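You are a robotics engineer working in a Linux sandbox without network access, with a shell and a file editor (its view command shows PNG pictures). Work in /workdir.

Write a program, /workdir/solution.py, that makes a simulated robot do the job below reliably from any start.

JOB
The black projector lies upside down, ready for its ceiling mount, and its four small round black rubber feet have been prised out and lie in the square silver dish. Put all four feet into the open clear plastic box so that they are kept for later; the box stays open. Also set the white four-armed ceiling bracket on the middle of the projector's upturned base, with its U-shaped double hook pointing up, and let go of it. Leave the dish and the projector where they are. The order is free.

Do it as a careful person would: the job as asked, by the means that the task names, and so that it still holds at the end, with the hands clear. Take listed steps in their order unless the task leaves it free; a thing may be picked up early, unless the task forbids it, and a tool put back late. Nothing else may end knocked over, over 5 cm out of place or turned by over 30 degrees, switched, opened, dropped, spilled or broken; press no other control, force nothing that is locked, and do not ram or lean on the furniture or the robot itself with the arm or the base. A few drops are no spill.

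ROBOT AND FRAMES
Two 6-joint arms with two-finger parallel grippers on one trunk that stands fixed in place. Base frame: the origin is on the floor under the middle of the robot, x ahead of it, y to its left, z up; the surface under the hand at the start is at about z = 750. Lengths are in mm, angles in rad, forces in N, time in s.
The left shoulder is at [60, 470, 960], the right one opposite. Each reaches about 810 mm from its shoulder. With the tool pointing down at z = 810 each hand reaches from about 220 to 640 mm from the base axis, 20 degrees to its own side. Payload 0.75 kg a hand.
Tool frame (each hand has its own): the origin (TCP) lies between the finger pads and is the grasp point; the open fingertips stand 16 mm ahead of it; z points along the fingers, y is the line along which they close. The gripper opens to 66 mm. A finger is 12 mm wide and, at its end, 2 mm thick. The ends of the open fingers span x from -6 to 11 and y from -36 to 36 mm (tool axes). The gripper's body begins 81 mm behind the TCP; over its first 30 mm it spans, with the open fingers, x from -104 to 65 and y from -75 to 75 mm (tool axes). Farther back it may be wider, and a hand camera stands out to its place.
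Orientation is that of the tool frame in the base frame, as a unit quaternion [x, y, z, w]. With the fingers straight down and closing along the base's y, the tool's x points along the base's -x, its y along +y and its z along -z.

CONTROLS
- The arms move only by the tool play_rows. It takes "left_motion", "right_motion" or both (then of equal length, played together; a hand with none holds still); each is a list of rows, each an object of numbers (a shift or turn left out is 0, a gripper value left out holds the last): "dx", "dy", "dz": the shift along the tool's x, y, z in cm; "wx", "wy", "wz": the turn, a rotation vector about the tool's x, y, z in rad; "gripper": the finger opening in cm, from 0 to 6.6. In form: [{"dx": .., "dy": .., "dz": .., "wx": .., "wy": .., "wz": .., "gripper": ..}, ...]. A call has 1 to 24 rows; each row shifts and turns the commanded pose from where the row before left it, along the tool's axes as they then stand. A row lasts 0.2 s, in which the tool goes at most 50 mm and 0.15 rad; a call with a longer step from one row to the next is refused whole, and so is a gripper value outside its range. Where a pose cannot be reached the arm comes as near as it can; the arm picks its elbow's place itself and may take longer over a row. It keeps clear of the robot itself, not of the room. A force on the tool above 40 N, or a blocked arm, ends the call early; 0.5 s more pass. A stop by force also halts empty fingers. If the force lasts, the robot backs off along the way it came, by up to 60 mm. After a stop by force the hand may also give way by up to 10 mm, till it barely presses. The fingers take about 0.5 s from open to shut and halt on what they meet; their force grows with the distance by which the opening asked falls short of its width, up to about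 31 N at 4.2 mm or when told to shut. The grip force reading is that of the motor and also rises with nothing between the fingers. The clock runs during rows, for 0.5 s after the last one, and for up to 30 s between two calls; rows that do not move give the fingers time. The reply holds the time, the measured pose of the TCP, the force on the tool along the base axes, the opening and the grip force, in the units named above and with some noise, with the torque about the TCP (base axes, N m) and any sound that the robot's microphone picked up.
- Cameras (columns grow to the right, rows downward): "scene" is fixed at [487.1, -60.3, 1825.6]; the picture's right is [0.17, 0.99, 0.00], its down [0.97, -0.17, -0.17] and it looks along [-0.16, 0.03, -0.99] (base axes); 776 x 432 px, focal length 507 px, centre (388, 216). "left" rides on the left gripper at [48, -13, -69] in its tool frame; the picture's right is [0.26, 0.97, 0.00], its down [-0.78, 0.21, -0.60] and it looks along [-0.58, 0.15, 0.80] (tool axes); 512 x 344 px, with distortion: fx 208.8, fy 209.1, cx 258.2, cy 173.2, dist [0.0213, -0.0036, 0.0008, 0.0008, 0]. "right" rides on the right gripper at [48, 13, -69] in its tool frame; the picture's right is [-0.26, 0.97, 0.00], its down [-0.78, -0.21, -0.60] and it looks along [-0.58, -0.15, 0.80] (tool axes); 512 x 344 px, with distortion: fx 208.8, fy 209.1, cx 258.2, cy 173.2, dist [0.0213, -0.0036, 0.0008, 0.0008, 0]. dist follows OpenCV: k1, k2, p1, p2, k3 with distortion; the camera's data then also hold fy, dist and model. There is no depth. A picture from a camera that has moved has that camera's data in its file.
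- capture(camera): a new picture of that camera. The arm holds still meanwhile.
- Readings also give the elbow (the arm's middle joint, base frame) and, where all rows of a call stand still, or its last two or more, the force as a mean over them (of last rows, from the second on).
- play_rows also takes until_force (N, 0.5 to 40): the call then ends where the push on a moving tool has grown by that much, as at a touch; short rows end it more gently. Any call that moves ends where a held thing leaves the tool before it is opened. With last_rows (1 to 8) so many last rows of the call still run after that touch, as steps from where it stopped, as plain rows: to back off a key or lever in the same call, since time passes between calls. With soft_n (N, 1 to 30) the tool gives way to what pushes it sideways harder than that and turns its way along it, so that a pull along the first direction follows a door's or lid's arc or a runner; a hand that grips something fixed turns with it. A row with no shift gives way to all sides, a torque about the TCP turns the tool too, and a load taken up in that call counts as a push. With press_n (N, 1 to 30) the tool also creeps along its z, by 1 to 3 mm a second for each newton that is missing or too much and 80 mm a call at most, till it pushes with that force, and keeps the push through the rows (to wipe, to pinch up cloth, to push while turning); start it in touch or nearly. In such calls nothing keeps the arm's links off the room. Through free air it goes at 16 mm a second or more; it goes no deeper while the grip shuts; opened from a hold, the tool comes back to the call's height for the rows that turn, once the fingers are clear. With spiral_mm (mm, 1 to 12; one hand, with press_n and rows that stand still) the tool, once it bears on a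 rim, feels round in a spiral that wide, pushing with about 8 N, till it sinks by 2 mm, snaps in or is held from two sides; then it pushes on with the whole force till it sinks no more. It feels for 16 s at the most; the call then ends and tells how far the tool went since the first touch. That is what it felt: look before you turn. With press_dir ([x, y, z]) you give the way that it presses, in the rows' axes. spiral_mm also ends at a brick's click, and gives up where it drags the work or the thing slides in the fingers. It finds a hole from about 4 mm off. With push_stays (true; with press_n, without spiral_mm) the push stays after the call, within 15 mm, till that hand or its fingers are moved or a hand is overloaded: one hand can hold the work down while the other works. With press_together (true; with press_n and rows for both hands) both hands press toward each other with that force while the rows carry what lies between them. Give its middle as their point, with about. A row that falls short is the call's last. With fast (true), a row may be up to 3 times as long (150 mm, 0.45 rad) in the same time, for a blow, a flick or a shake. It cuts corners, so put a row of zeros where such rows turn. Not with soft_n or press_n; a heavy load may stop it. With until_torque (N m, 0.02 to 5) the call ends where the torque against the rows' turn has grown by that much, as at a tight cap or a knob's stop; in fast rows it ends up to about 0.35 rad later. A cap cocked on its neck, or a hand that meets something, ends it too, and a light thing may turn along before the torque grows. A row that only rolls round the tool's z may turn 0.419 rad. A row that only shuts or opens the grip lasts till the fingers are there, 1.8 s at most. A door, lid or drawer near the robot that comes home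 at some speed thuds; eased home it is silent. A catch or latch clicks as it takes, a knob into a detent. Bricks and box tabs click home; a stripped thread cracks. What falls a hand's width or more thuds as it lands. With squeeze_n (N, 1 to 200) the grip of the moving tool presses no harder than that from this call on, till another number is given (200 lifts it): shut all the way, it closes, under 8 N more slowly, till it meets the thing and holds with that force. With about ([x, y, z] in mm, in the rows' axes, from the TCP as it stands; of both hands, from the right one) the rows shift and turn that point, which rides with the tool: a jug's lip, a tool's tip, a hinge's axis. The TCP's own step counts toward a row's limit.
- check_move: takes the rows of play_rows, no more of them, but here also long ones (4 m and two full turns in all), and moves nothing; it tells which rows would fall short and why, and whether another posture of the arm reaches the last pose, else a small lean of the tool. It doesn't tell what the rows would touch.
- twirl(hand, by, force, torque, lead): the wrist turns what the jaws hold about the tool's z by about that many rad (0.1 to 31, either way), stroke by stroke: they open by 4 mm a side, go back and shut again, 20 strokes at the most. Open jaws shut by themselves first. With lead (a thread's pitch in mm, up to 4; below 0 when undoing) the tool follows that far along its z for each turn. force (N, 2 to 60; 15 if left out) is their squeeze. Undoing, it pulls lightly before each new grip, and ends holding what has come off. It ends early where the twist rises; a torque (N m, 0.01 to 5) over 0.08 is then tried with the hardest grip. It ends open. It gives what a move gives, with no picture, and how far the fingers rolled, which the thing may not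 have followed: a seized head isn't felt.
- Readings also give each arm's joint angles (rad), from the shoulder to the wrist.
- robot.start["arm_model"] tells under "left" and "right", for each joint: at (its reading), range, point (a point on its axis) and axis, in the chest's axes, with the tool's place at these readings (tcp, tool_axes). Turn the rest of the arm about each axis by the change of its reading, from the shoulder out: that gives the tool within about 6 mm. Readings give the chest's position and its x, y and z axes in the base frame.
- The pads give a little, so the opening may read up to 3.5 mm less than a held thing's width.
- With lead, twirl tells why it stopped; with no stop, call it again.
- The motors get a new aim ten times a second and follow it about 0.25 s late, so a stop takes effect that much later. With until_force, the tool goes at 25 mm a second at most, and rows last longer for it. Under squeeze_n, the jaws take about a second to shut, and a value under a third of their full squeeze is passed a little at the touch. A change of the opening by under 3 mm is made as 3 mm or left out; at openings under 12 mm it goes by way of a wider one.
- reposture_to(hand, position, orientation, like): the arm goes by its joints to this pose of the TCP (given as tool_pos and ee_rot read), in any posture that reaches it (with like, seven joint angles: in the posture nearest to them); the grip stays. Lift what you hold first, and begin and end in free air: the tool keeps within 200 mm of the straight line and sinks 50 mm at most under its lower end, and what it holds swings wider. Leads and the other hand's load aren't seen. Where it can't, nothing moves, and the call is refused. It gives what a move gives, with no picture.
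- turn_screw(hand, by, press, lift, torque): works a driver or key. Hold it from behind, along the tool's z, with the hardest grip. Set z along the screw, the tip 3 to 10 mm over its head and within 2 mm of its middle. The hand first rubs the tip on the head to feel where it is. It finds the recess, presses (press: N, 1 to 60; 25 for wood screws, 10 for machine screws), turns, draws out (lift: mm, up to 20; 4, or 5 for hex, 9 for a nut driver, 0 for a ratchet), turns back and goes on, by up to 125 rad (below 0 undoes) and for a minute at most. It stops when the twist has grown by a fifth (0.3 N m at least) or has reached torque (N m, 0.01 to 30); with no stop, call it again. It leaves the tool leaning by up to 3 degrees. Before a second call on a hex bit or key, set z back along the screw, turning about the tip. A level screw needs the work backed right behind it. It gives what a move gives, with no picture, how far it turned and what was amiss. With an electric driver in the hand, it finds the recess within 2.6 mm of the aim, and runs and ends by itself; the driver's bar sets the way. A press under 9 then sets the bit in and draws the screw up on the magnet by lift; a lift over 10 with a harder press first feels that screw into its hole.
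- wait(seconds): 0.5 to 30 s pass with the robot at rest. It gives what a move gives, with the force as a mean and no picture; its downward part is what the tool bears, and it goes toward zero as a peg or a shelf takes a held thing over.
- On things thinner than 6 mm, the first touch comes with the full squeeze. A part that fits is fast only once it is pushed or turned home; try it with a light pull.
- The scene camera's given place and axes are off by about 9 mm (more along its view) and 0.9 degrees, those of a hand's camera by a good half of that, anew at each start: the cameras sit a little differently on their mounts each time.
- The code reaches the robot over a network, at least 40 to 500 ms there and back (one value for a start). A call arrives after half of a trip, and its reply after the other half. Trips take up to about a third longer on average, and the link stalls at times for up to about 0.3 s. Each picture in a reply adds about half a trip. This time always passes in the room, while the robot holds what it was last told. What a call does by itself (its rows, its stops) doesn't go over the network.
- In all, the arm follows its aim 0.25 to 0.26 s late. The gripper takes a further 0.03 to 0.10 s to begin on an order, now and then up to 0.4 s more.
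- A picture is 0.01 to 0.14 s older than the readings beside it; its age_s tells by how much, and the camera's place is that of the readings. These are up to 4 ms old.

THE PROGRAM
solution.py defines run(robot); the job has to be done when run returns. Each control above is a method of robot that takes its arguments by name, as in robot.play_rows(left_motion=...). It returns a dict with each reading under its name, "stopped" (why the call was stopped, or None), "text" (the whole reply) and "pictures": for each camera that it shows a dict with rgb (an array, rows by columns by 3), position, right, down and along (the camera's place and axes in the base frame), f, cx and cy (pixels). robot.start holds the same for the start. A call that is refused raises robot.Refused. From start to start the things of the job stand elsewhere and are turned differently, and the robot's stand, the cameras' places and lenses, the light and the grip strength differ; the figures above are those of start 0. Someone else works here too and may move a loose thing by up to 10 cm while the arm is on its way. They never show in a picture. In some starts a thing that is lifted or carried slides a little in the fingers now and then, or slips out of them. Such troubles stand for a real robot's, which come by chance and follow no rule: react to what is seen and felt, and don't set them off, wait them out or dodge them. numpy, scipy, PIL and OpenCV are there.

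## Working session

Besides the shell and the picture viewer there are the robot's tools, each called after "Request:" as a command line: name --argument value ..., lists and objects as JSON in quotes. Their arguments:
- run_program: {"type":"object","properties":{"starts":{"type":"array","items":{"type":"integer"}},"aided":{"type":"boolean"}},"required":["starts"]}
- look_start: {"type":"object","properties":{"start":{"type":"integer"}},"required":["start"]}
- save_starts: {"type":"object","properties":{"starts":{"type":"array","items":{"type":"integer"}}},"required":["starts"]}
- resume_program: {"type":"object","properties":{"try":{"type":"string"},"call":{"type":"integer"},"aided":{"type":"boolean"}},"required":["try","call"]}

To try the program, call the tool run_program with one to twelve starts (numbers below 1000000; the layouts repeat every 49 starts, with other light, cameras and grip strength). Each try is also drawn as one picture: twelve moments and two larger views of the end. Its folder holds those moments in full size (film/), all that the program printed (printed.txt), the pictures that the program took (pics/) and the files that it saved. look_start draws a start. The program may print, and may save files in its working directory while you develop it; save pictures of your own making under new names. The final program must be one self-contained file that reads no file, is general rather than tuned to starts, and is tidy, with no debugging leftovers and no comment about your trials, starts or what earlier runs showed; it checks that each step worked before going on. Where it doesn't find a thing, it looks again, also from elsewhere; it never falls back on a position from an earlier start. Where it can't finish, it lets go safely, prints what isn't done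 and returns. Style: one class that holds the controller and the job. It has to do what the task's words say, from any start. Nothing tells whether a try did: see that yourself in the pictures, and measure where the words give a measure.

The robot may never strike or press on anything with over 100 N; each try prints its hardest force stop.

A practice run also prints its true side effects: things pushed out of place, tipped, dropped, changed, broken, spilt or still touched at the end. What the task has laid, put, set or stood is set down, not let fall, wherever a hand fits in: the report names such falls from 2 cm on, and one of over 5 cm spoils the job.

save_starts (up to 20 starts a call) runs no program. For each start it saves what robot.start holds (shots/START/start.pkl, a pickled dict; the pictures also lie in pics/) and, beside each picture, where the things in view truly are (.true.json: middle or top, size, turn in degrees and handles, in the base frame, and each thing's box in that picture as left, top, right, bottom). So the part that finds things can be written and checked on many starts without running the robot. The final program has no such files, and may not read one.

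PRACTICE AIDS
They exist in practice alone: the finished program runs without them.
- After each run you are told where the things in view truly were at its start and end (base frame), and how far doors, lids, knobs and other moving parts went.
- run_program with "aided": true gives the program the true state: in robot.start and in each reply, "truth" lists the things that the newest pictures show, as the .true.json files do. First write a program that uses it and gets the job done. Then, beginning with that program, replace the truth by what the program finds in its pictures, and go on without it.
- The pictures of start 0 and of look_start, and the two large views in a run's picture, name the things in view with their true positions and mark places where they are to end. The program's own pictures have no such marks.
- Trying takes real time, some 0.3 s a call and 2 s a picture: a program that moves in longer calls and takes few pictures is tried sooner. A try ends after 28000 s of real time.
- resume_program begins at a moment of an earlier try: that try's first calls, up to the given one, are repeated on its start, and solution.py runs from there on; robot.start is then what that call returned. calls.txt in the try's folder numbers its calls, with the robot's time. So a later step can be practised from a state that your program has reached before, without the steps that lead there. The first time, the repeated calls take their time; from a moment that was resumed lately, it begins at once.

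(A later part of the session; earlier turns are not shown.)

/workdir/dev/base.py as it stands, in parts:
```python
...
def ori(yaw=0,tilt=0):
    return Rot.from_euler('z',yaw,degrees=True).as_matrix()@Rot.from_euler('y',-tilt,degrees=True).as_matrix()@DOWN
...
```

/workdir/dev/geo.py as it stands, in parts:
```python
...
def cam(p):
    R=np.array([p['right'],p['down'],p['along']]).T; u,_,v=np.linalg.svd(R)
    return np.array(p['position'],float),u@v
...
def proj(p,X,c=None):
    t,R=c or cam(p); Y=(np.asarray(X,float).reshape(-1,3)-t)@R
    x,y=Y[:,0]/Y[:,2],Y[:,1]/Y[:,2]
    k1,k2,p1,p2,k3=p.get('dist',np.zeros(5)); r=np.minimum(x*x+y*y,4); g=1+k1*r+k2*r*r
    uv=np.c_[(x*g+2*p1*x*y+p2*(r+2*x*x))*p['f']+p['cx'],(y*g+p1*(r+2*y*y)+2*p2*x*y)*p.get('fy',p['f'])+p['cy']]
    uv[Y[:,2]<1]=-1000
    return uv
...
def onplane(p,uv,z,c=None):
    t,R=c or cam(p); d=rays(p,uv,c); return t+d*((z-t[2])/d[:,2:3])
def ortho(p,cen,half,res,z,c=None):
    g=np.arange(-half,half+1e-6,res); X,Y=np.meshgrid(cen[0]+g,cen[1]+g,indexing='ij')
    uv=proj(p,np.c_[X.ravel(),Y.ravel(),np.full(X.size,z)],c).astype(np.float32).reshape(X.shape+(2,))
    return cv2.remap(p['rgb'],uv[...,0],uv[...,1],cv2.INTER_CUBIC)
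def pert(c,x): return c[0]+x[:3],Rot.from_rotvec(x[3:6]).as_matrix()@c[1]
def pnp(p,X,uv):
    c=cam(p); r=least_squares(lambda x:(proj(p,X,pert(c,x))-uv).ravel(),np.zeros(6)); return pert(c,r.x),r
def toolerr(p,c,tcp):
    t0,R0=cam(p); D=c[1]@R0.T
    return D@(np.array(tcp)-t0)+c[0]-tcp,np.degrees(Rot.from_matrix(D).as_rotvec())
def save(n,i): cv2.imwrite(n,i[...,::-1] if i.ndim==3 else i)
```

```bash
cd /workdir; cat >> dev/geo.py <<'E'
def fk(m,q):
    R=np.eye(3); t=np.zeros(3); ax=[];pt=[]
    for j in (0,1,3,4,5,6):
        a=np.array(m['axis'][j]); a=a/np.linalg.norm(a); p=np.array(m['point'][j])
        ax.append(R@a); pt.append(R@p+t)
        D=Rot.from_rotvec(a*(q[j]-m['at'][j])).as_matrix(); t=t+R@(p-D@p); R=R@D
    P=R@np.array(m['tcp'])+t; ax=np.array(ax)
    return P+[0,0,960],R@np.array(m['tool_axes']).T,np.vstack([np.cross(ax,P-np.array(pt)).T,ax.T])
E
cat > /tmp/a.py <<'E'
import sys; sys.path.insert(0,'/workdir/dev')
from geo import *
np.set_printoptions(precision=1,formatter={'float':'{:5.1f}'.format})
for run,c0 in (('005_start0',[330,-100,0]),('005_start3',[330,0,0])):
  rec,m=pickle.load(open(f'/workdir/runs/{run}/rec.pkl','rb'))
  L={t:(r,l) for t,c,r,l in pickle.load(open(f'/workdir/runs/{run}/log.pkl','rb'))}
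  F=np.array([[-18,18,756.5],[18,18,756.5],[18,-18,756.5],[-18,-18,756.5]])+c0
  az=np.arctan2(c0[1]+470,c0[0]-60); A=Rot.from_euler('z',-az).as_matrix()
  for k,((p,R),l) in enumerate(rec[:42]):
    P,Q,J=fk(m['right'],l['right_joint angles'])
    e=np.r_[l['right_tool_pos']-p,(Rot.from_quat(l['right_ee_rot'])*Rot.from_matrix(R).inv()).as_rotvec()]
    o=''
    if k in L:
        pc=L[k][0]['pictures']['right']; g=pc['rgb'].max(2)
        n,lab,st,ce=cv2.connectedComponentsWithStats((g<90).astype(np.uint8))
        ok=[i for i in range(1,n) if 40<st[i,4]<700 and st[i,4]>0.7*st[i,2]*st[i,3] and pc['rgb'][st[i,1]-3,int(ce[i,0]),2]>100]
        if len(ok)==4:
            pr=proj(pc,F); ce=ce[ok]; pr2=pr-pr.mean(0)+ce.mean(0)
            uv=np.array([ce[np.argmin(np.linalg.norm(ce-q,axis=1))] for q in pr2])
            cc,rr=pnp(pc,F,uv); a,b=toolerr(pc,cc,l['right_tool_pos']); o=f'{A@a} {A@b}'
    print(k,A@(p-c0),A@e[:3],1000*np.linalg.solve(J,e),o)
  print(P-l['right_tool_pos'])
E
python3 /tmp/a.py; sed -n 6,10p runs/005_start0/printed.txt
```

```text
0 [-30.0   0.0 906.0] [ -3.0  -1.2   1.2] [  0.1  -7.4   7.2  -6.7   5.7  11.3] [  0.6 -13.9  -8.3] [ -1.4   1.5   3.2]
1 [-30.0   0.0 886.0] [  2.0   0.1   6.1] [  3.3  -7.3 -10.9  -7.1  10.3   8.7] 
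2 [-30.0   0.0 866.0] [  1.6   0.4   4.8] [  3.8  -7.5  -6.0  -7.3   5.6   9.7] 
3 [-30.0   0.0 846.0] [  1.9   0.4   5.0] [  3.6  -9.2  -4.1  -6.6   2.6   9.5] 
4 [-30.0   0.0 826.0] [  2.6   0.4   4.9] [  3.1  -7.1  -7.6  -5.7   5.8   8.7] 
5 [-30.0   3.0 826.0] [  0.9  -3.1   1.8] [ -4.3  -3.1  -2.0  -7.8   1.5   2.6] 
6 [-30.0   6.0 826.0] [  0.5  -2.8   1.5] [ -3.5  -3.4  -0.1  -7.8   0.1   0.8] 
7 [-30.0   9.0 826.0] [  0.6  -3.3   1.4] [ -4.9  -3.0  -0.4  -7.8  -0.0  -0.6] 
8 [-30.0  12.0 826.0] [  0.7  -3.7   1.0] [ -6.1  -1.2  -1.9  -6.7   1.5  -2.5] 
9 [-30.0  15.0 826.0] [  0.4  -3.7   1.2] [ -5.2  -1.8  -1.8  -8.9   2.9  -0.3] 
10 [-30.0  12.0 826.0] [  0.3  -0.4   1.1] [  2.5  -1.6  -1.7  -8.9   2.7   7.4] 
11 [-30.0   9.0 826.0] [  0.4  -0.7   1.0] [  1.8  -1.3  -1.8  -8.9   2.5   9.4] 
12 [-30.0   6.0 826.0] [  0.3  -0.6   0.7] [  2.0  -1.0  -1.1  -8.9   1.4   6.9] 
13 [-30.0   3.0 826.0] [  0.2  -0.5   0.7] [  2.2  -1.3  -0.6  -8.9   1.1   7.1] 
14 [-30.0   0.0 826.0] [  0.0  -0.3   0.5] [  2.6  -1.3   0.3  -8.9   0.2   7.5] 
15 [-27.0  -0.0 826.0] [ -1.4  -0.6   1.5] [  1.4  -8.4   8.6  -7.8  -3.8   5.7] 
16 [-24.0  -0.0 826.0] [ -1.8  -0.8   1.0] [  1.0  -8.4  10.9  -7.8  -5.9   6.1] 
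17 [-21.0  -0.0 826.0] [ -1.1  -0.9   2.1] [  0.8  -8.8   7.1  -7.7  -1.8   5.8] 
18 [-18.0  -0.0 826.0] [ -0.6  -1.2   2.4] [  0.6  -8.9   6.1  -8.8  -2.5   6.2] 
19 [-15.0  -0.0 826.0] [ -1.4  -1.2   1.6] [  0.2  -8.5   8.8  -7.7  -3.7   5.1] [  0.5 -12.3  -7.8] [ -1.5   1.6   3.4]
20 [-18.0  -0.0 826.0] [  2.0  -1.3   1.6] [ -0.1   0.5  -7.3  -7.6   3.3   4.8] 
21 [-21.0  -0.0 826.0] [  1.1  -1.5  -1.3] [ -0.7   8.3  -9.5  -7.5   6.6   6.0] 
22 [-24.0  -0.0 826.0] [ -0.3  -1.4  -5.1] [ -0.3  16.8  -9.0  -7.4   6.6   6.4] 
23 [-27.0  -0.0 826.0] [ -1.5  -1.1  -8.4] [  0.2  24.9  -9.5  -7.4   8.0   6.9] 
24 [-30.0   0.0 826.0] [ -2.8  -1.5 -11.3] [ -0.4  31.4  -8.6  -8.4   7.7   7.1] 
25 [-30.0   0.0 829.0] [ -2.4  -1.6 -12.8] [ -0.5  33.0  -5.3  -8.5  -1.6   7.0] 
26 [-30.0   0.0 832.0] [ -2.5  -1.6 -13.6] [ -0.4  34.1  -3.9  -8.6  -4.2   7.1] 
27 [-30.0   0.0 835.0] [ -3.2  -1.6 -14.3] [ -0.9  34.4  -1.3  -7.4  -5.2   5.9] 
28 [-30.0   0.0 838.0] [ -3.6  -1.6 -14.5] [ -1.0  33.5   1.0  -7.4  -6.7   5.9] 
29 [-30.0   0.0 841.0] [ -4.8  -1.6 -15.0] [ -0.2  34.1   2.5  -9.5  -3.4   6.0] 
30 [-30.0   0.0 838.0] [ -4.3  -1.8 -11.4] [ -0.9  26.9   0.2  -8.4   3.4   4.6] 
31 [-30.0   0.0 835.0] [ -2.6  -1.8  -8.2] [ -0.5  21.8  -4.3  -9.5   6.8   7.4] 
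32 [-30.0   0.0 832.0] [ -0.8  -1.6  -5.1] [ -0.8  15.3  -5.9  -7.5   5.0   4.2] 
33 [-30.0   0.0 829.0] [  0.2  -1.8  -2.0] [ -0.4   7.8  -5.6  -9.8   4.1   7.6] 
34 [-30.0   0.0 826.0] [  1.0  -1.8   0.4] [ -1.0   3.9  -8.4  -8.7   8.2   4.7] 
35 [-30.0   0.0 866.0] [ -5.2  -2.2 -15.2] [ -1.8  29.3  11.1  -8.2  -9.9   3.2] [ -0.1 -12.6  -8.2] [ -1.6   1.2   3.4]
36 [-30.0   0.0 866.0] [ -4.9  -2.3 -13.6] [ -2.1  27.4   8.1  -8.2  -5.0   2.9] 
37 [-30.0   0.0 866.0] [ -4.5  -2.4 -13.1] [ -2.4  27.4   6.1  -8.2  -3.0   2.5] 
38 [-30.0   0.0 826.0] [  2.2  -2.6   6.8] [ -2.7 -12.1  -6.5  -8.8   8.8   4.7] [  0.8 -12.4  -7.8] [ -1.6   1.8   3.4]
39 [-30.0   0.0 826.0] [  1.7  -2.7   5.3] [ -2.9 -10.5  -3.1  -8.8   3.9   4.6] 
40 [-30.0   0.0 826.0] [  1.4  -2.8   5.0] [ -3.5  -9.8  -3.1  -7.7   5.0   3.3] 
41 [  0.0   0.0 796.0] [ -2.2  -4.0   2.1] [ -4.0  -9.4   9.1 -13.4   1.2   6.3] 
[  0.4  -0.2   0.0]
0 [-30.0  -0.0 906.0] [ -2.6  -1.8   4.0] [ -1.2  -9.0   2.1  -6.0  12.7   6.6] 
1 [-30.0  -0.0 886.0] [  3.0  -1.3   8.0] [ -0.3  -4.4 -19.7  -6.2  13.7   6.1] 
2 [-30.0  -0.0 866.0] [  3.4  -1.2   8.3] [ -1.1  -4.3 -21.3  -3.5  15.9   4.7] 
3 [-30.0  -0.0 846.0] [  3.8  -1.3   7.4] [ -1.3  -3.1 -20.5  -3.5  14.0   3.7] 
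4 [-30.0  -0.0 826.0] [  3.0  -0.8   8.3] [ -0.4  -8.3 -14.5  -3.6  13.2   4.9] 
5 [-30.0   3.0 826.0] [  1.7  -2.7   4.7] [ -3.7  -3.0 -11.5  -4.1  12.0   0.0] 
6 [-30.0   6.0 826.0] [  1.8  -2.3   4.5] [ -3.1  -2.2 -12.3  -4.1  12.0  -1.1] 
7 [-30.0   9.0 826.0] [  2.2  -2.4   4.3] [ -3.1  -3.7  -8.7  -4.5   5.5  -0.9] [  0.9  -7.7   0.8] [  4.2   1.4  -3.2]
8 [-30.0  12.0 826.0] [  2.1  -2.1   3.9] [ -2.5  -3.3  -8.0  -4.5   4.4  -3.0] 
9 [-30.0  15.0 826.0] [  2.0  -1.9   3.6] [ -2.1  -3.2  -7.0  -4.6   3.5  -2.6] [  0.7  -7.4   0.8] [  4.0   1.3  -3.3]
10 [-30.0  12.0 826.0] [  1.9   0.7   3.3] [  2.8  -3.2  -6.0  -4.6   2.4   5.1] 
11 [-30.0   9.0 826.0] [  1.6   0.4   3.1] [  2.4  -3.7  -4.3  -4.6   1.2   4.6] 
12 [-30.0   6.0 826.0] [  1.6   1.0   3.1] [  3.5  -3.7  -4.4  -4.5   1.2   5.8] [  1.2  -6.3   0.8] [  3.6   1.4  -3.3]
13 [-30.0   3.0 826.0] [  1.5   0.1   2.8] [  1.4  -2.7  -5.1  -3.4   2.7   4.9] 
14 [-30.0  -0.0 826.0] [  1.5   0.0   2.8] [  1.2  -2.6  -5.3  -3.3   2.8   4.7] [  0.6  -7.0   0.7] [  4.0   1.1  -3.4]
15 [-27.0   0.0 826.0] [ -0.1  -0.0   3.0] [  1.3 -11.3  10.3  -3.7  -8.6   4.9] 
16 [-24.0   0.0 826.0] [  0.8  -0.0   3.7] [  1.2  -9.1   3.8  -3.6  -4.3   4.8] 
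17 [-21.0   0.0 826.0] [ -0.3  -0.1   3.6] [  1.3 -11.0   7.7  -4.4  -3.6   5.2] [  0.4  -7.7   0.6] [  4.3   1.0  -3.2]
18 [-18.0   0.0 826.0] [  0.4  -0.2   3.4] [  1.1  -8.5   3.8  -4.4  -2.2   4.9] 
19 [-15.0   0.0 826.0] [  0.3  -0.3   3.8] [  0.7 -11.3   7.8  -3.6  -6.1   4.2] [ -0.4  -7.1   0.5] [  4.1   0.4  -3.1]
20 [-18.0   0.0 826.0] [  2.3  -0.2   2.6] [  0.7   0.9 -11.0  -3.3   4.9   4.0] 
21 [-21.0   0.0 826.0] [  0.5  -0.3  -3.2] [  1.0  10.0  -7.4  -4.5   2.1   4.9] 
22 [-24.0   0.0 826.0] [ -1.2  -0.2  -9.2] [  1.0  22.8  -9.5  -3.6   4.8   4.6] [  0.8  -6.9   0.5] [  3.9   1.1  -3.4]
23 [-27.0   0.0 826.0] [ -1.8  -0.3 -13.3] [  0.9  32.4 -12.4  -4.1   5.3   4.8] 
24 [-30.0  -0.0 826.0] [ -2.2  -0.5 -13.5] [  0.4  31.4  -9.3  -4.1   3.3   4.4] [  0.8  -6.7   0.2] [  3.8   1.0  -3.4]
25 [-30.0  -0.0 829.0] [ -2.1  -0.3 -14.6] [  0.5  31.5  -5.6  -3.3  -3.3   4.1] 
26 [-30.0  -0.0 832.0] [ -2.6  -0.4 -16.1] [ -0.0  33.1  -3.0  -2.2  -5.8   3.1] 
27 [-30.0  -0.0 835.0] [ -3.4  -0.6 -16.8] [  0.5  33.8  -1.6  -4.8  -4.1   4.7] [  1.1  -6.4   0.6] [  3.8   1.3  -3.4]
28 [-30.0  -0.0 838.0] [ -3.9  -0.4 -16.5] [  0.9  31.6   1.6  -4.8  -5.1   5.1] 
29 [-30.0  -0.0 841.0] [ -4.9  -0.5 -17.7] [  0.1  32.1   5.2  -2.6  -5.7   3.3] [  0.7  -6.4   0.4] [  3.8   1.2  -3.3]
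30 [-30.0  -0.0 838.0] [ -4.5  -0.3 -14.0] [  0.3  27.7  -0.2  -2.6   4.0   3.5] 
31 [-30.0  -0.0 835.0] [ -3.2  -0.4 -10.9] [  0.0  22.3  -1.7  -2.2   3.7   3.0] 
32 [-30.0  -0.0 832.0] [ -1.4  -0.3  -7.7] [  0.7  19.2  -7.7  -3.6   6.6   4.3] [  0.6  -6.8   0.0] [  3.9   0.9  -3.4]
33 [-30.0  -0.0 829.0] [ -0.5  -0.5  -4.7] [  0.2  12.8  -6.7  -3.1   4.9   3.6] 
34 [-30.0  -0.0 826.0] [  1.0  -0.4  -1.6] [  0.2   8.4 -10.0  -2.7   5.3   3.4] [  0.4  -7.2   0.2] [  4.1   0.8  -3.3]
35 [-30.0  -0.0 866.0] [ -3.8  -0.4 -17.2] [  0.6  30.9   5.4  -3.6  -6.4   4.1] [  0.2  -7.0   0.3] [  4.3   0.9  -3.2]
36 [-30.0  -0.0 866.0] [ -3.9  -0.2 -15.7] [  0.9  28.3   4.7  -3.6  -3.2   4.4] 
37 [-30.0  -0.0 866.0] [ -3.7  -0.2 -15.3] [  1.0  28.5   2.9  -3.6  -1.6   4.4] 
38 [-30.0  -0.0 826.0] [  3.1  -0.4   7.9] [  0.5 -10.4  -9.2  -3.9   5.5   4.2] [  0.5  -6.1   1.3] [  3.4   1.2  -3.5]
39 [-30.0  -0.0 826.0] [  3.1  -0.1   6.3] [  1.2  -8.3  -7.2  -4.0   1.5   4.9] 
40 [-30.0  -0.0 826.0] [  2.9  -0.1   6.0] [  0.8  -7.2  -8.2  -2.9   3.1   4.1] 
41 [  0.0   0.0 796.0] [ -0.2  -0.4   3.2] [  0.1  -8.6   5.2  -2.2  -0.1   3.0] 
[  0.3   0.2   0.6]
right t 11.0 cmd [ 312.3 -124.2  826. ] err [1.2 2.3 4.9] [ 0.3 -0.5 -0.1] F [1.4, 2.4, 5.4] g 65.9 0.0 None []
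right t 15.6 cmd [ 312.3 -124.2  826. ] err [0.9 1.2 3.1] [ 0.1 -0.5 -0.1] F [-0.3, 1.3, 4.9] g 65.9 0.0 None []
right t 19.5 cmd [ 312.3 -124.2  826. ] err [1.  0.7 2.4] [ 0.1 -0.5 -0.1] F [-1.3, -0.1, 4.0] g 65.9 0.1 None []
right t 23.4 cmd [ 312.3 -124.2  826. ] err [0.9 0.4 1.9] [-0.  -0.4 -0.1] F [-1.6, -1.8, 3.1] g 65.9 0.1 None []
tan
```

```bash
cd /workdir; cat >> dev/geo.py <<'E'
import json,os
def start(s):
    st=pickle.load(open(f'/workdir/shots/{s}/start.pkl','rb')); T={}
    for t in json.load(open(f'/workdir/shots/{s}/pics/000_scene.true.json'))['things']: T.setdefault(t['name'],[]).append(t)
    return st,T
def rrect(a,b,r,z,n=12):
    P=[]
    for k,(sx,sy) in enumerate([(1,1),(-1,1),(-1,-1),(1,-1)]):
        an=np.linspace(0,np.pi/2,n)+k*np.pi/2
        P.append(np.c_[sx*(a/2-r)+r*np.cos(an),sy*(b/2-r)+r*np.sin(an),np.full(n,z)])
    return np.vstack(P)
def rz(d): return Rot.from_euler('z',d,degrees=True).as_matrix()
def truecam(p,T):
    it=[]
    for n,v in T.items():
        t=v[0]
        if 'box' not in t: continue
        c=np.array(t['centre'])*[1,1,0]
        if n=='screw dish': X=rrect(90,90,13,761)@rz(t['yaw']).T
        elif n=='ceiling bracket': X=rrect(141,141,70.5,775)
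        elif n=='tilt foot': X=np.vstack([rrect(18,18,9,866),rrect(18,18,9,860)])
        elif 'pivot' in n: X=rrect(13,13,6.5,777)
        elif n=='food box': X=np.vstack([rrect(162,90,24,809),rrect(140,68,20,751)])@rz(t['yaw']).T
        else: continue
        it.append((X+c,np.array(t['box'])))
    c0=cam(p)
    def f(x):
        o=[x[:3]/8,x[3:]/0.01]
        for X,b in it:
            uv=proj(p,X,pert(c0,x)); o.append((np.r_[uv.min(0),uv.max(0)]-b)/0.7)
        return np.concatenate(o)
    r=least_squares(f,np.zeros(6),loss='soft_l1',x_scale=[8,8,8,.01,.01,.01])
    return pert(c0,r.x),r
E
cat > /tmp/a.py <<'E'
import sys; sys.path.insert(0,'/workdir/dev')
from geo import *
def orth(p,c,t,half,res,z):
    g=np.arange(-half,half+1e-6,res); X,Y=np.meshgrid(g,-g)
    W=np.c_[X.ravel(),Y.ravel(),np.full(X.size,z)]@rz(t['yaw']).T+np.array(t['centre'])*[1,1,0]
    uv=proj(p,W,c).astype(np.float32).reshape(X.shape+(2,))
    return cv2.remap(p['rgb'],uv[...,0],uv[...,1],cv2.INTER_CUBIC)
A=[];Bq=[];C=[];D=[]
for s in range(35):
    st,T=start(s); p=st['pictures']['scene']; c,r=truecam(p,T)
    d=np.array(T['screw dish'][0]['centre']); q=np.array(T['projector'][0]['centre'])+[0,0,55]
    print(s,r.x[:3],np.degrees(r.x[3:]),onplane(p,proj(p,d,c),756)[0,:2]-d[:2],onplane(p,proj(p,q,c),865)[0,:2]-q[:2])
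    A.append(orth(p,c,T['projector'][0],200,0.5,866)); Bq.append(orth(p,c,T['ceiling bracket'][0],200,0.5,752))
    C.append(orth(p,c,T['food box'][0],100,0.5,810));  D.append(orth(p,c,T['food box'][0],100,0.5,753))
def grid(i):
    i=i.astype(np.uint8).copy()
    for a in range(0,i.shape[0],100):
        for b in range(0,i.shape[1],100): cv2.drawMarker(i,(b,a),(0,255,0),0,7)
    return i
save('/tmp/m.png',np.hstack([grid(255*(np.median(A,0)/255)**.6),grid(np.median(Bq,0))]))
save('/tmp/m2.png',np.hstack([grid(np.median(C,0)),grid(np.median(D,0))]))
E
python3 /tmp/a.py
```

```text
0 [ 1.39  3.61 28.23] [ 0.25 -0.4   0.26] [-5.23 -6.43] [ -4.52 -16.34]
1 [ 2.73  2.47 -8.03] [0.07 0.31 0.51] [ 4.85 -4.88] [ 8.36 -2.12]
2 [ 1.78  3.05 -1.36] [ 0.85 -0.45  0.52] [-10.62 -20.62] [ -5.51 -22.27]
3 [-3.8   0.78 -2.1 ] [-0.07  0.93 -0.7 ] [23.6  -1.53] [17.29 -0.84]
4 [ 1.79  1.79 -6.52] [ 0.45  0.05 -0.03] [  2.02 -10.42] [ 1.43 -7.88]
5 [ 9.82 -0.04 21.33] [-0.28 -1.01 -0.36] [-33.14   7.17] [-34.35   2.04]
6 [14.2 -1.1 -5.9] [-0.15 -0.54  0.56] [-25.19   1.96] [-19.17   2.62]
7 [ 8.03  0.57 14.37] [-0.06 -0.5   0.14] [-18.93   3.34] [-18.97   0.07]
8 [ 2.28 -4.41 -1.18] [-0.27  0.09 -0.02] [-0.54  9.45] [-0.74  9.33]
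9 [ 2.23 -2.21 -0.9 ] [-0.16 -0.13  0.33] [-4.98  5.6 ] [-2.58  5.09]
10 [  7.78  -2.46 -10.68] [ 0.21 -0.08 -0.2 ] [-6.37 -1.03] [-6.93  2.83]
11 [-3.41  3.31  3.22] [0.31 0.26 1.39] [ 1.75 -0.08] [ 9.18 -3.16]
12 [-1.69 -3.67 -8.3 ] [-0.22 -0.07  0.17] [-1.79  7.74] [0.2  9.47]
13 [5.49 2.02 9.47] [-0.25 -0.49 -0.5 ] [-12.05   0.89] [-14.27  -0.31]
14 [ 2.68 -3.44  7.88] [-0.26 -0.1   0.2 ] [-2.75 10.97] [-2.13  8.86]
15 [ -0.08  -2.32 -21.07] [-0.22  0.17  0.65] [2.61 4.83] [ 9.24 11.21]
16 [-2.72 -2.26  2.36] [0.21 0.02 0.33] [2.29 0.91] [ 5.03 -0.21]
17 [-2.45  7.92 16.09] [ 0.35  0.42 -0.26] [  7.07 -12.47] [  2.69 -15.66]
18 [ 6.38 -4.74 -7.28] [-0.47 -1.29  0.37] [-30.85  17.67] [-25.11  19.96]
19 [ 2.11 -0.19 -8.56] [ 0.18 -0.07  0.1 ] [-6.05 -4.37] [-4.93 -1.54]
20 [-0.42 -4.46 -3.8 ] [-0.51  0.16 -0.32] [ 3.19 13.  ] [ 1.15 14.13]
21 [ 4.13 -4.98  3.63] [-0.27 -0.23  0.71] [-9.92 11.61] [-6.54  9.61]
22 [-1.37 -2.81 14.05] [-0.42  0.6  -0.36] [20.03  8.41] [13.99  5.36]
23 [ -0.16   4.07 -34.91] [ 0.61 -0.51  0.23] [-19.73 -15.07] [-14.57  -4.99]
24 [ 7.53  4.93 -1.59] [ 0.16 -0.61 -0.64] [-17.71 -11.85] [-19.2   -8.67]
25 [-0.55  5.24  7.75] [ 0.5   0.26 -0.56] [  9.45 -16.88] [  5.27 -21.34]
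26 [ -2.23  -0.69 -12.56] [-0.03  0.51  0.3 ] [14.13  1.95] [15.53  5.55]
27 [-1.92  3.74  2.48] [ 0.32  0.22 -0.26] [  6.58 -10.76] [  4.74 -11.17]
28 [1.84 6.16 4.88] [ 0.34 -0.07  0.4 ] [ -5.2 -13.3] [ -4.6  -15.28]
29 [ 0.08 -2.9   7.03] [-0.19  0.01  0.16] [1.89 5.33] [1.79 3.05]
30 [ 1.63  6.28 12.86] [-0.01  0.19 -0.51] [10.21 -7.33] [  5.66 -10.79]
31 [-0.17 -1.33 -3.33] [-0.51  0.57  0.16] [11.4   9.96] [14.13 11.26]
32 [ -9.72  -1.81 -12.64] [0.03 0.61 0.31] [19.1  3.4] [20.76  7.79]
33 [ 3.73 -3.99 -8.08] [-0.55  0.37  0.13] [ 4.04 12.77] [ 6.5  15.46]
34 [-2.55  0.98 -9.12] [0.6  0.72 0.1 ] [ 16.9  -14.48] [16.68 -9.65]
```

View /tmp/m.png

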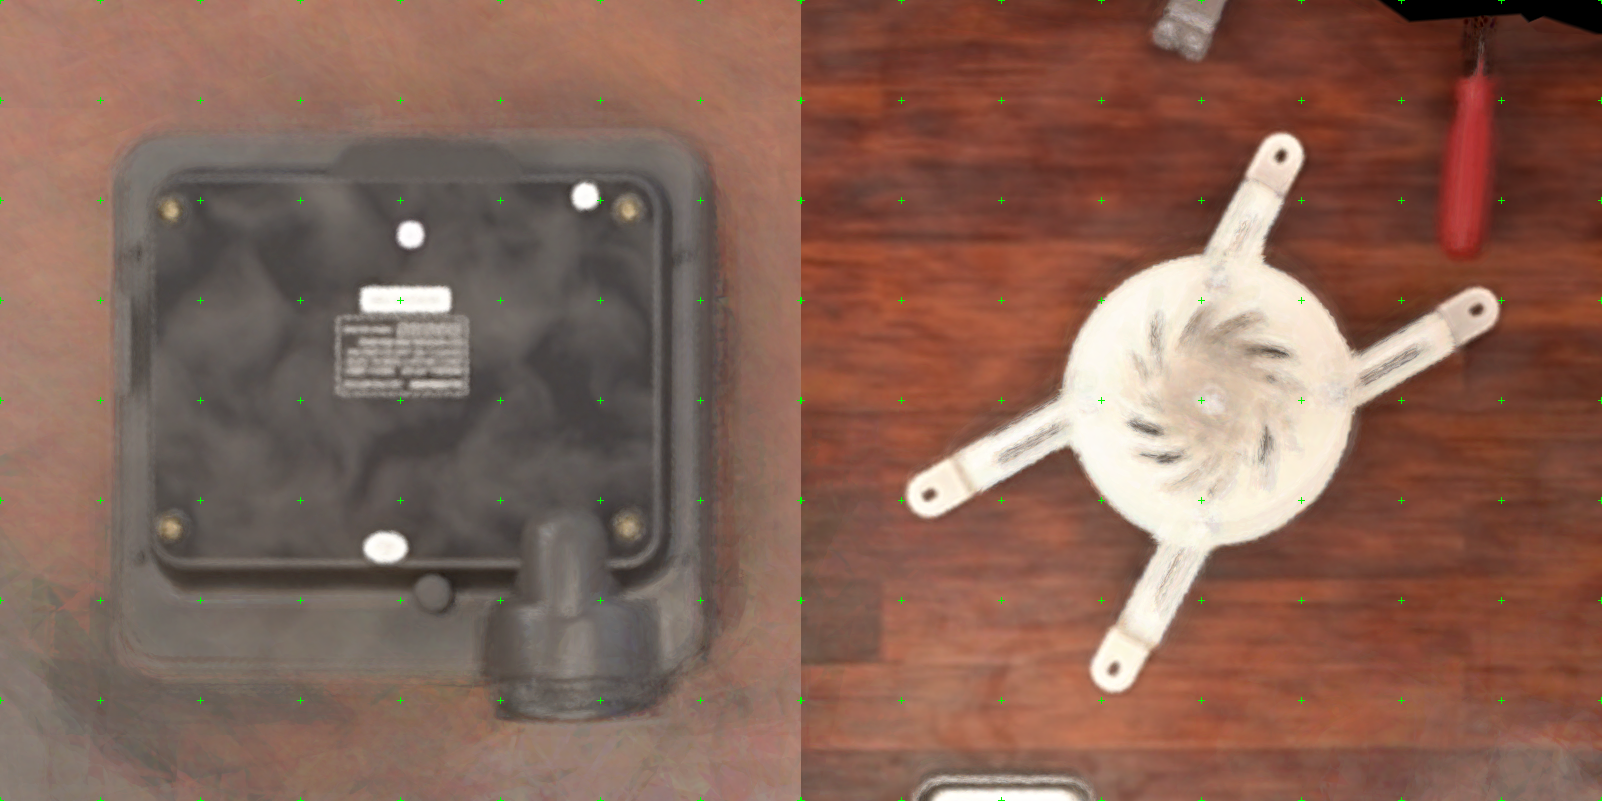

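View /tmp/m2.png

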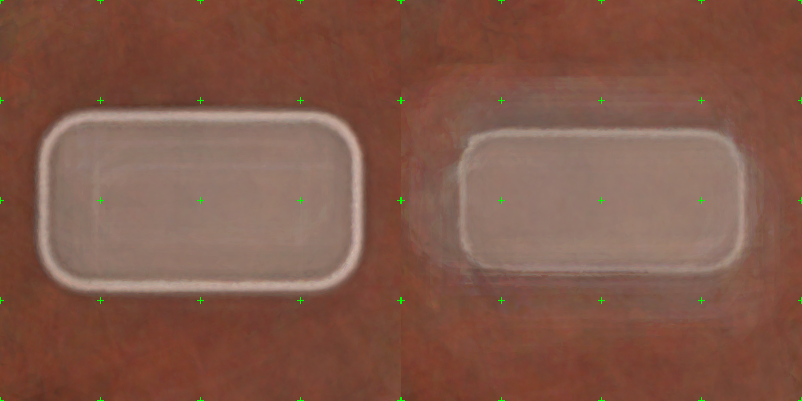

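```bash
cd /workdir; cat > /tmp/a.py <<'E'
import sys; sys.path.insert(0,'/workdir/dev')
from geo import *
from base import ori
def sd(P,c,yaw,a,b,r):
    q=np.abs((P[...,:2]-c[:2])@rz(yaw)[:2,:2])-[a/2-r,b/2-r]
    return np.linalg.norm(np.maximum(q,0),axis=-1)+np.minimum(q.max(-1),0)-r
piv=np.array([[3,58],[60.5,3],[-3,-58],[-60.5,-3]]); tip=np.array([[40,122],[137.5,45],[-44,-134],[-136,-47]])
arm=np.vstack([piv+(tip-piv)*k for k in(.25,.5,.75,1)])
hand=np.array([[x,y,z] for x,ys,z in[(65,[-30,30],-60),(65,[-30,30],-100),(35,[-75,0,75],-81),(-35,[-75,0,75],-81),(-104,[-25,25],-81),(15,[-65,65],-35),(-15,[-65,65],-35),(35,[-35,35],-200)] for y in ys],float)
for straddle in(0,1):
 for s in range(35):
    st,T=start(s); g=lambda n:(np.array(T[n][0]['centre']),T[n][0]['yaw'])
    pc,py=g('projector'); dc,dy=g('screw dish'); bc,by=g('food box')
    def sp(P): return np.minimum(sd(P,pc,py,320,281,30),sd(P,pc+rz(py)@[82,-140,0],py,92,42,3))
    X,Y=np.meshgrid(np.arange(300,660,10.),np.arange(-200,150,10.)); C=np.c_[X.ravel(),Y.ravel()]
    res=[]
    for tl in(20,30,40):
      best=(-99,)
      for rot in range(-70,90,10):
        A=C[:,None]+arm@rz(-90+rot)[:2,:2].T
        m=np.minimum.reduce([sp(A).min(1)-12,sp(C)-71,sd(A,bc,by,162,90,24).min(1)-12,sd(C,bc,by,162,90,24)-71,A[...,0].min(1)-(dc[0]-100)-12,dc[0]+390-A[...,0].max(1)-12])
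        m=np.minimum(m,sd(A[:,8:],dc,dy,90,90,13).min(1)-12) if straddle else np.minimum.reduce([m,sd(A,dc,dy,90,90,13).min(1)-12,sd(C,dc,dy,90,90,13)-71])
        for sh,yaw,t in(([60,470,960],-90+rot,tl),([60,-470,960],90+rot,30)):
            R=ori(yaw,t); P=np.c_[C,np.full(len(C),812)]
            m[np.linalg.norm(P-200*R[:,2]-sh,axis=1)>588]=-99
            H=P[:,None]+hand@R.T
            m=np.minimum(m,np.maximum(sp(H),H[...,2]-868).min(1))
        k=m.argmax()
        if m[k]>best[0]: best=(int(m[k]),*C[k].astype(int).tolist(),rot)
      res.append(best)
    if res[1][0]<45 or not straddle: print(s,res)
E
python3 /tmp/a.py
```

```text
0 [(1, 450, -30, 20), (-1, 440, -40, 10), (2, 480, -110, 40)]
1 [(8, 460, 10, 10), (5, 450, 0, 0), (11, 500, -90, 30)]
2 [(-7, 440, -60, 40), (1, 470, -80, 30), (11, 500, -90, 30)]
3 [(25, 480, 30, -20), (33, 490, 20, -20), (37, 500, 20, -20)]
4 [(0, 470, -30, 30), (7, 480, -60, 20), (22, 500, -80, 20)]
5 [(4, 410, 10, 40), (17, 490, -40, 10), (26, 520, -40, 10)]
6 [(48, 490, 20, -10), (60, 500, 30, -20), (70, 520, 10, -10)]
7 [(-7, 440, -50, 10), (-6, 450, -90, 50), (0, 470, -90, 50)]
8 [(-7, 440, -60, 40), (1, 470, -80, 30), (11, 500, -90, 30)]
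9 [(12, 410, -30, -30), (24, 480, -70, 40), (36, 490, -100, 30)]
10 [(13, 460, 20, -30), (15, 490, 20, -20), (31, 410, -140, 50)]
11 [(-22, 450, 30, 20), (-16, 480, -70, 30), (-2, 510, -80, 30)]
12 [(-7, 440, -60, 40), (1, 470, -80, 30), (7, 500, -90, 30)]
13 [(-14, 480, 0, 10), (-12, 500, -10, 10), (-2, 510, -80, 30)]
14 [(-23, 470, 0, 20), (-16, 480, -70, 30), (-2, 510, -80, 30)]
15 [(18, 470, 30, -30), (23, 480, 10, -20), (31, 490, 10, -20)]
16 [(24, 470, 30, -30), (34, 510, 0, 0), (44, 510, 0, -10)]
17 [(-7, 440, -60, 40), (-1, 460, -60, 40), (3, 510, -80, 30)]
18 [(1, 470, -30, 30), (8, 390, -120, 50), (27, 430, -120, 60)]
19 [(1, 470, -30, 30), (1, 470, -30, 30), (11, 520, -60, 20)]
20 [(-7, 440, -60, 40), (1, 470, -80, 30), (11, 500, -90, 30)]
21 [(1, 470, -30, 30), (8, 390, -120, 50), (22, 500, -80, 20)]
22 [(4, 380, -10, 30), (14, 490, -60, 30), (26, 490, -100, 40)]
23 [(11, 460, 0, -20), (22, 500, -10, 0), (31, 520, -10, 0)]
24 [(-17, 480, -10, 10), (-12, 500, -10, 10), (-2, 510, -80, 30)]
25 [(65, 490, 60, -30), (68, 510, 20, -10), (70, 520, 10, -10)]
26 [(47, 490, 60, -30), (54, 500, 40, -20), (54, 500, 40, -20)]
27 [(1, 470, -30, 30), (4, 480, -60, 20), (11, 520, -60, 20)]
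28 [(1, 470, -30, 30), (7, 480, -60, 20), (22, 500, -80, 20)]
29 [(-7, 440, -60, 40), (1, 470, -80, 30), (11, 500, -90, 30)]
30 [(42, 490, 40, -20), (51, 500, 30, -20), (51, 500, 30, -20)]
31 [(-1, 480, -20, 20), (-3, 490, -30, 20), (-7, 490, -50, 10)]
32 [(47, 490, 60, -30), (54, 500, 40, -20), (54, 500, 40, -20)]
33 [(12, 400, 30, 10), (24, 480, -70, 40), (36, 490, -100, 30)]
34 [(49, 430, 20, 20), (63, 460, -40, -10), (64, 480, -40, -10)]
0 [(18, 400, -60, 0), (18, 400, -60, 0), (23, 340, -90, -40)]
1 [(32, 360, -40, -50), (32, 360, -40, -50), (32, 360, -40, -50)]
2 [(17, 340, -70, -40), (19, 340, -80, -40), (19, 340, -80, -40)]
3 [(25, 480, 30, -20), (33, 490, 20, -20), (37, 500, 20, -20)]
4 [(4, 390, -40, 70), (7, 480, -60, 20), (22, 500, -80, 20)]
5 [(13, 390, -70, 0), (26, 430, -70, -10), (26, 520, -40, 10)]
7 [(17, 370, -70, -20), (25, 380, -90, -20), (23, 340, -90, -40)]
8 [(7, 380, -60, 40), (16, 340, -80, -40), (16, 340, -80, -40)]
9 [(41, 310, -50, -50), (41, 310, -50, -50), (41, 310, -50, -50)]
10 [(32, 380, -20, -50), (32, 380, -20, -50), (32, 380, -20, -50)]
11 [(7, 430, -60, 40), (7, 430, -60, 40), (7, 430, -60, 40)]
12 [(7, 380, -60, 40), (7, 380, -60, 40), (7, 380, -60, 40)]
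13 [(13, 380, -40, -40), (15, 420, -50, -20), (16, 410, -50, -30)]
14 [(7, 430, -60, 40), (7, 430, -60, 40), (7, 430, -60, 40)]
15 [(18, 470, 30, -30), (26, 480, 10, -20), (31, 490, 10, -20)]
16 [(35, 440, -20, -20), (40, 450, -20, -20), (47, 480, -10, -20)]
17 [(7, 380, -50, 40), (3, 380, -50, 50), (3, 380, -50, 50)]
18 [(12, 400, -70, 70), (24, 410, -90, 70), (33, 420, -120, 60)]
19 [(7, 380, -10, 40), (7, 380, -10, 40), (11, 520, -60, 20)]
20 [(7, 380, -60, 40), (13, 330, -80, -40), (13, 400, -100, 80)]
21 [(12, 400, -70, 70), (12, 400, -70, 70), (22, 500, -80, 20)]
22 [(28, 300, -90, -40), (38, 310, -100, -40), (38, 310, -100, -40)]
23 [(42, 370, -50, -40), (44, 390, -40, -40), (44, 390, -40, -40)]
24 [(8, 380, -40, -40), (13, 380, -50, -40), (13, 420, -60, -20)]
27 [(7, 380, 0, 40), (6, 380, -10, 40), (11, 520, -60, 20)]
28 [(31, 370, -20, -60), (29, 350, -10, -50), (29, 350, -10, -50)]
29 [(16, 340, -70, -40), (19, 340, -80, -40), (19, 340, -80, -40)]
31 [(14, 450, -40, 10), (14, 440, -70, 0), (14, 440, -70, 0)]
33 [(33, 350, -10, -10), (33, 350, -10, -10), (36, 490, -100, 30)]
```

```bash
cd /workdir; cat > /tmp/a.py <<'E'
import sys; sys.path.insert(0,'/workdir/dev')
from geo import *
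from scipy.ndimage import map_coordinates as mc
L=pickle.load(open('/workdir/runs/004_start0/log.pkl','rb'))
C=np.array([560,-200,0.])
S={'mx':[-58,3,780],'px':[58,-3,780],'py':[-3,60.5,780],'my':[3,-60.5,780],'c':[0,0,784],'tD':[-47,136,752],'tB':[45,-137.5,752]}
obs={1:{'mx':(422,128),'my':(340,242),'tD':(676,86)},2:{'mx':(1177-768,79),'my':(1074-768,241)},3:{'mx':(418,547-516),'my':(291,718-516),'py':(585,666-516)},
4:{'mx':(1272-768,627-516),'my':(1010-768,675-516),'py':(1248-768,750-516),'px':(1093-768,775-516)},
5:{'mx':(518,1169-1032),'px':(258,1214-1032),'py':(407,1261-1032),'tB':(60,1141-1032)},6:{'my':(1130-768,1164-1032),'mx':(1285-768,1269-1032),'py':(1190-768,1365-1032),'tB':(932-768,1240-1032)}}
outs=[];cams={}
for k,o in obs.items():
    tag,h,r,last=L[k]; p=r['pictures'][h]; c0=cam(p)
    X=np.array([S[a] for a in o])+C; uv=(np.array(list(o.values()))+.5)/1.5-.5
    sc=np.array([10,10,10,.05,.05,.05])
    x=least_squares(lambda x:np.r_[(proj(p,X,pert(c0,x))-uv).ravel(),x/sc],np.zeros(6)).x
    an=np.linspace(0,2*np.pi,120,endpoint=False); N=np.c_[np.cos(an),np.sin(an),0*an]; E=C+70.5*N+[0,0,775.5]
    G=p['rgb'][...,1].astype(float)
    for w in(10,6,3,2):
        c=pert(c0,x); u=proj(p,E,c); t=proj(p,E+np.cross([0,0,1],N),c)-u; n=np.c_[t[:,1],-t[:,0]]; n/=np.linalg.norm(n,axis=1)[:,None]; n*=np.sign(((proj(p,E+N,c)-u)*n).sum(1))[:,None]
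        s=np.arange(-w,w+.01,.25); f=lambda d:mc(G,(u[:,None]+n[:,None]*(s[None,:,None]+d))[...,::-1].transpose(2,0,1),order=1,mode='nearest')
        g=f(-1)-f(1); ok=g.max(1)>40; tg=u+n*s[g.argmax(1)][:,None]
        rr=least_squares(lambda x:np.r_[2*(proj(p,X,pert(c0,x))-uv).ravel(),x/sc*.5,((proj(p,E,pert(c0,x))-tg)*n).sum(1)[ok]],x,loss='cauchy',f_scale=1,x_scale=sc); x=rr.x
    c=pert(c0,x); cams[k]=c; print(toolerr(p,c,last['right_tool_pos']),rr.fun[:2*len(X)]/2)
    im=ortho(p,C,75,0.3,776,c)
    for a in range(-60,61,20):
        for b in range(-60,61,20): cv2.drawMarker(im,(int((a+75)/.3),int((b+75)/.3)),(0,255,0),0,5)
    outs.append(im)
pickle.dump(cams,open('/tmp/cams.pkl','wb'))
save('/tmp/m.png',np.vstack([np.hstack(outs[:3]),np.hstack(outs[3:])]))
E
python3 /tmp/a.py
```

```text
(array([ 6.38, -9.46, -8.37]), array([-2.85,  0.49,  3.21])) [ 0.2   1.14 -1.04  1.68 -0.21 -0.05]
(array([  6.31, -10.27,  -7.57]), array([-2.49,  0.81,  4.84])) [ 3.29  0.29 -1.95  0.17]
(array([10.71, -8.9 , -5.51]), array([-3.23,  0.01,  2.84])) [-0.04  1.67 -1.13  4.2   0.14  2.43]
(array([ 7.01,  2.11, -9.59]), array([-1.99,  0.18,  3.88])) [0.25 2.92 0.45 3.56 1.27 2.38 0.29 2.17]
(array([ 24.4 , -43.57, -61.34]), array([45.68,  2.37, 13.48])) [ -6.71  12.41  21.44  16.81 -11.34 -38.99  -0.01  -0.01]
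(array([ -3.11, -41.07, -10.4 ]), array([  8.93,   4.8 , -12.3 ])) [  0.08  54.41   0.16   6.2   22.23  -1.63  -0.05 -85.72]
```

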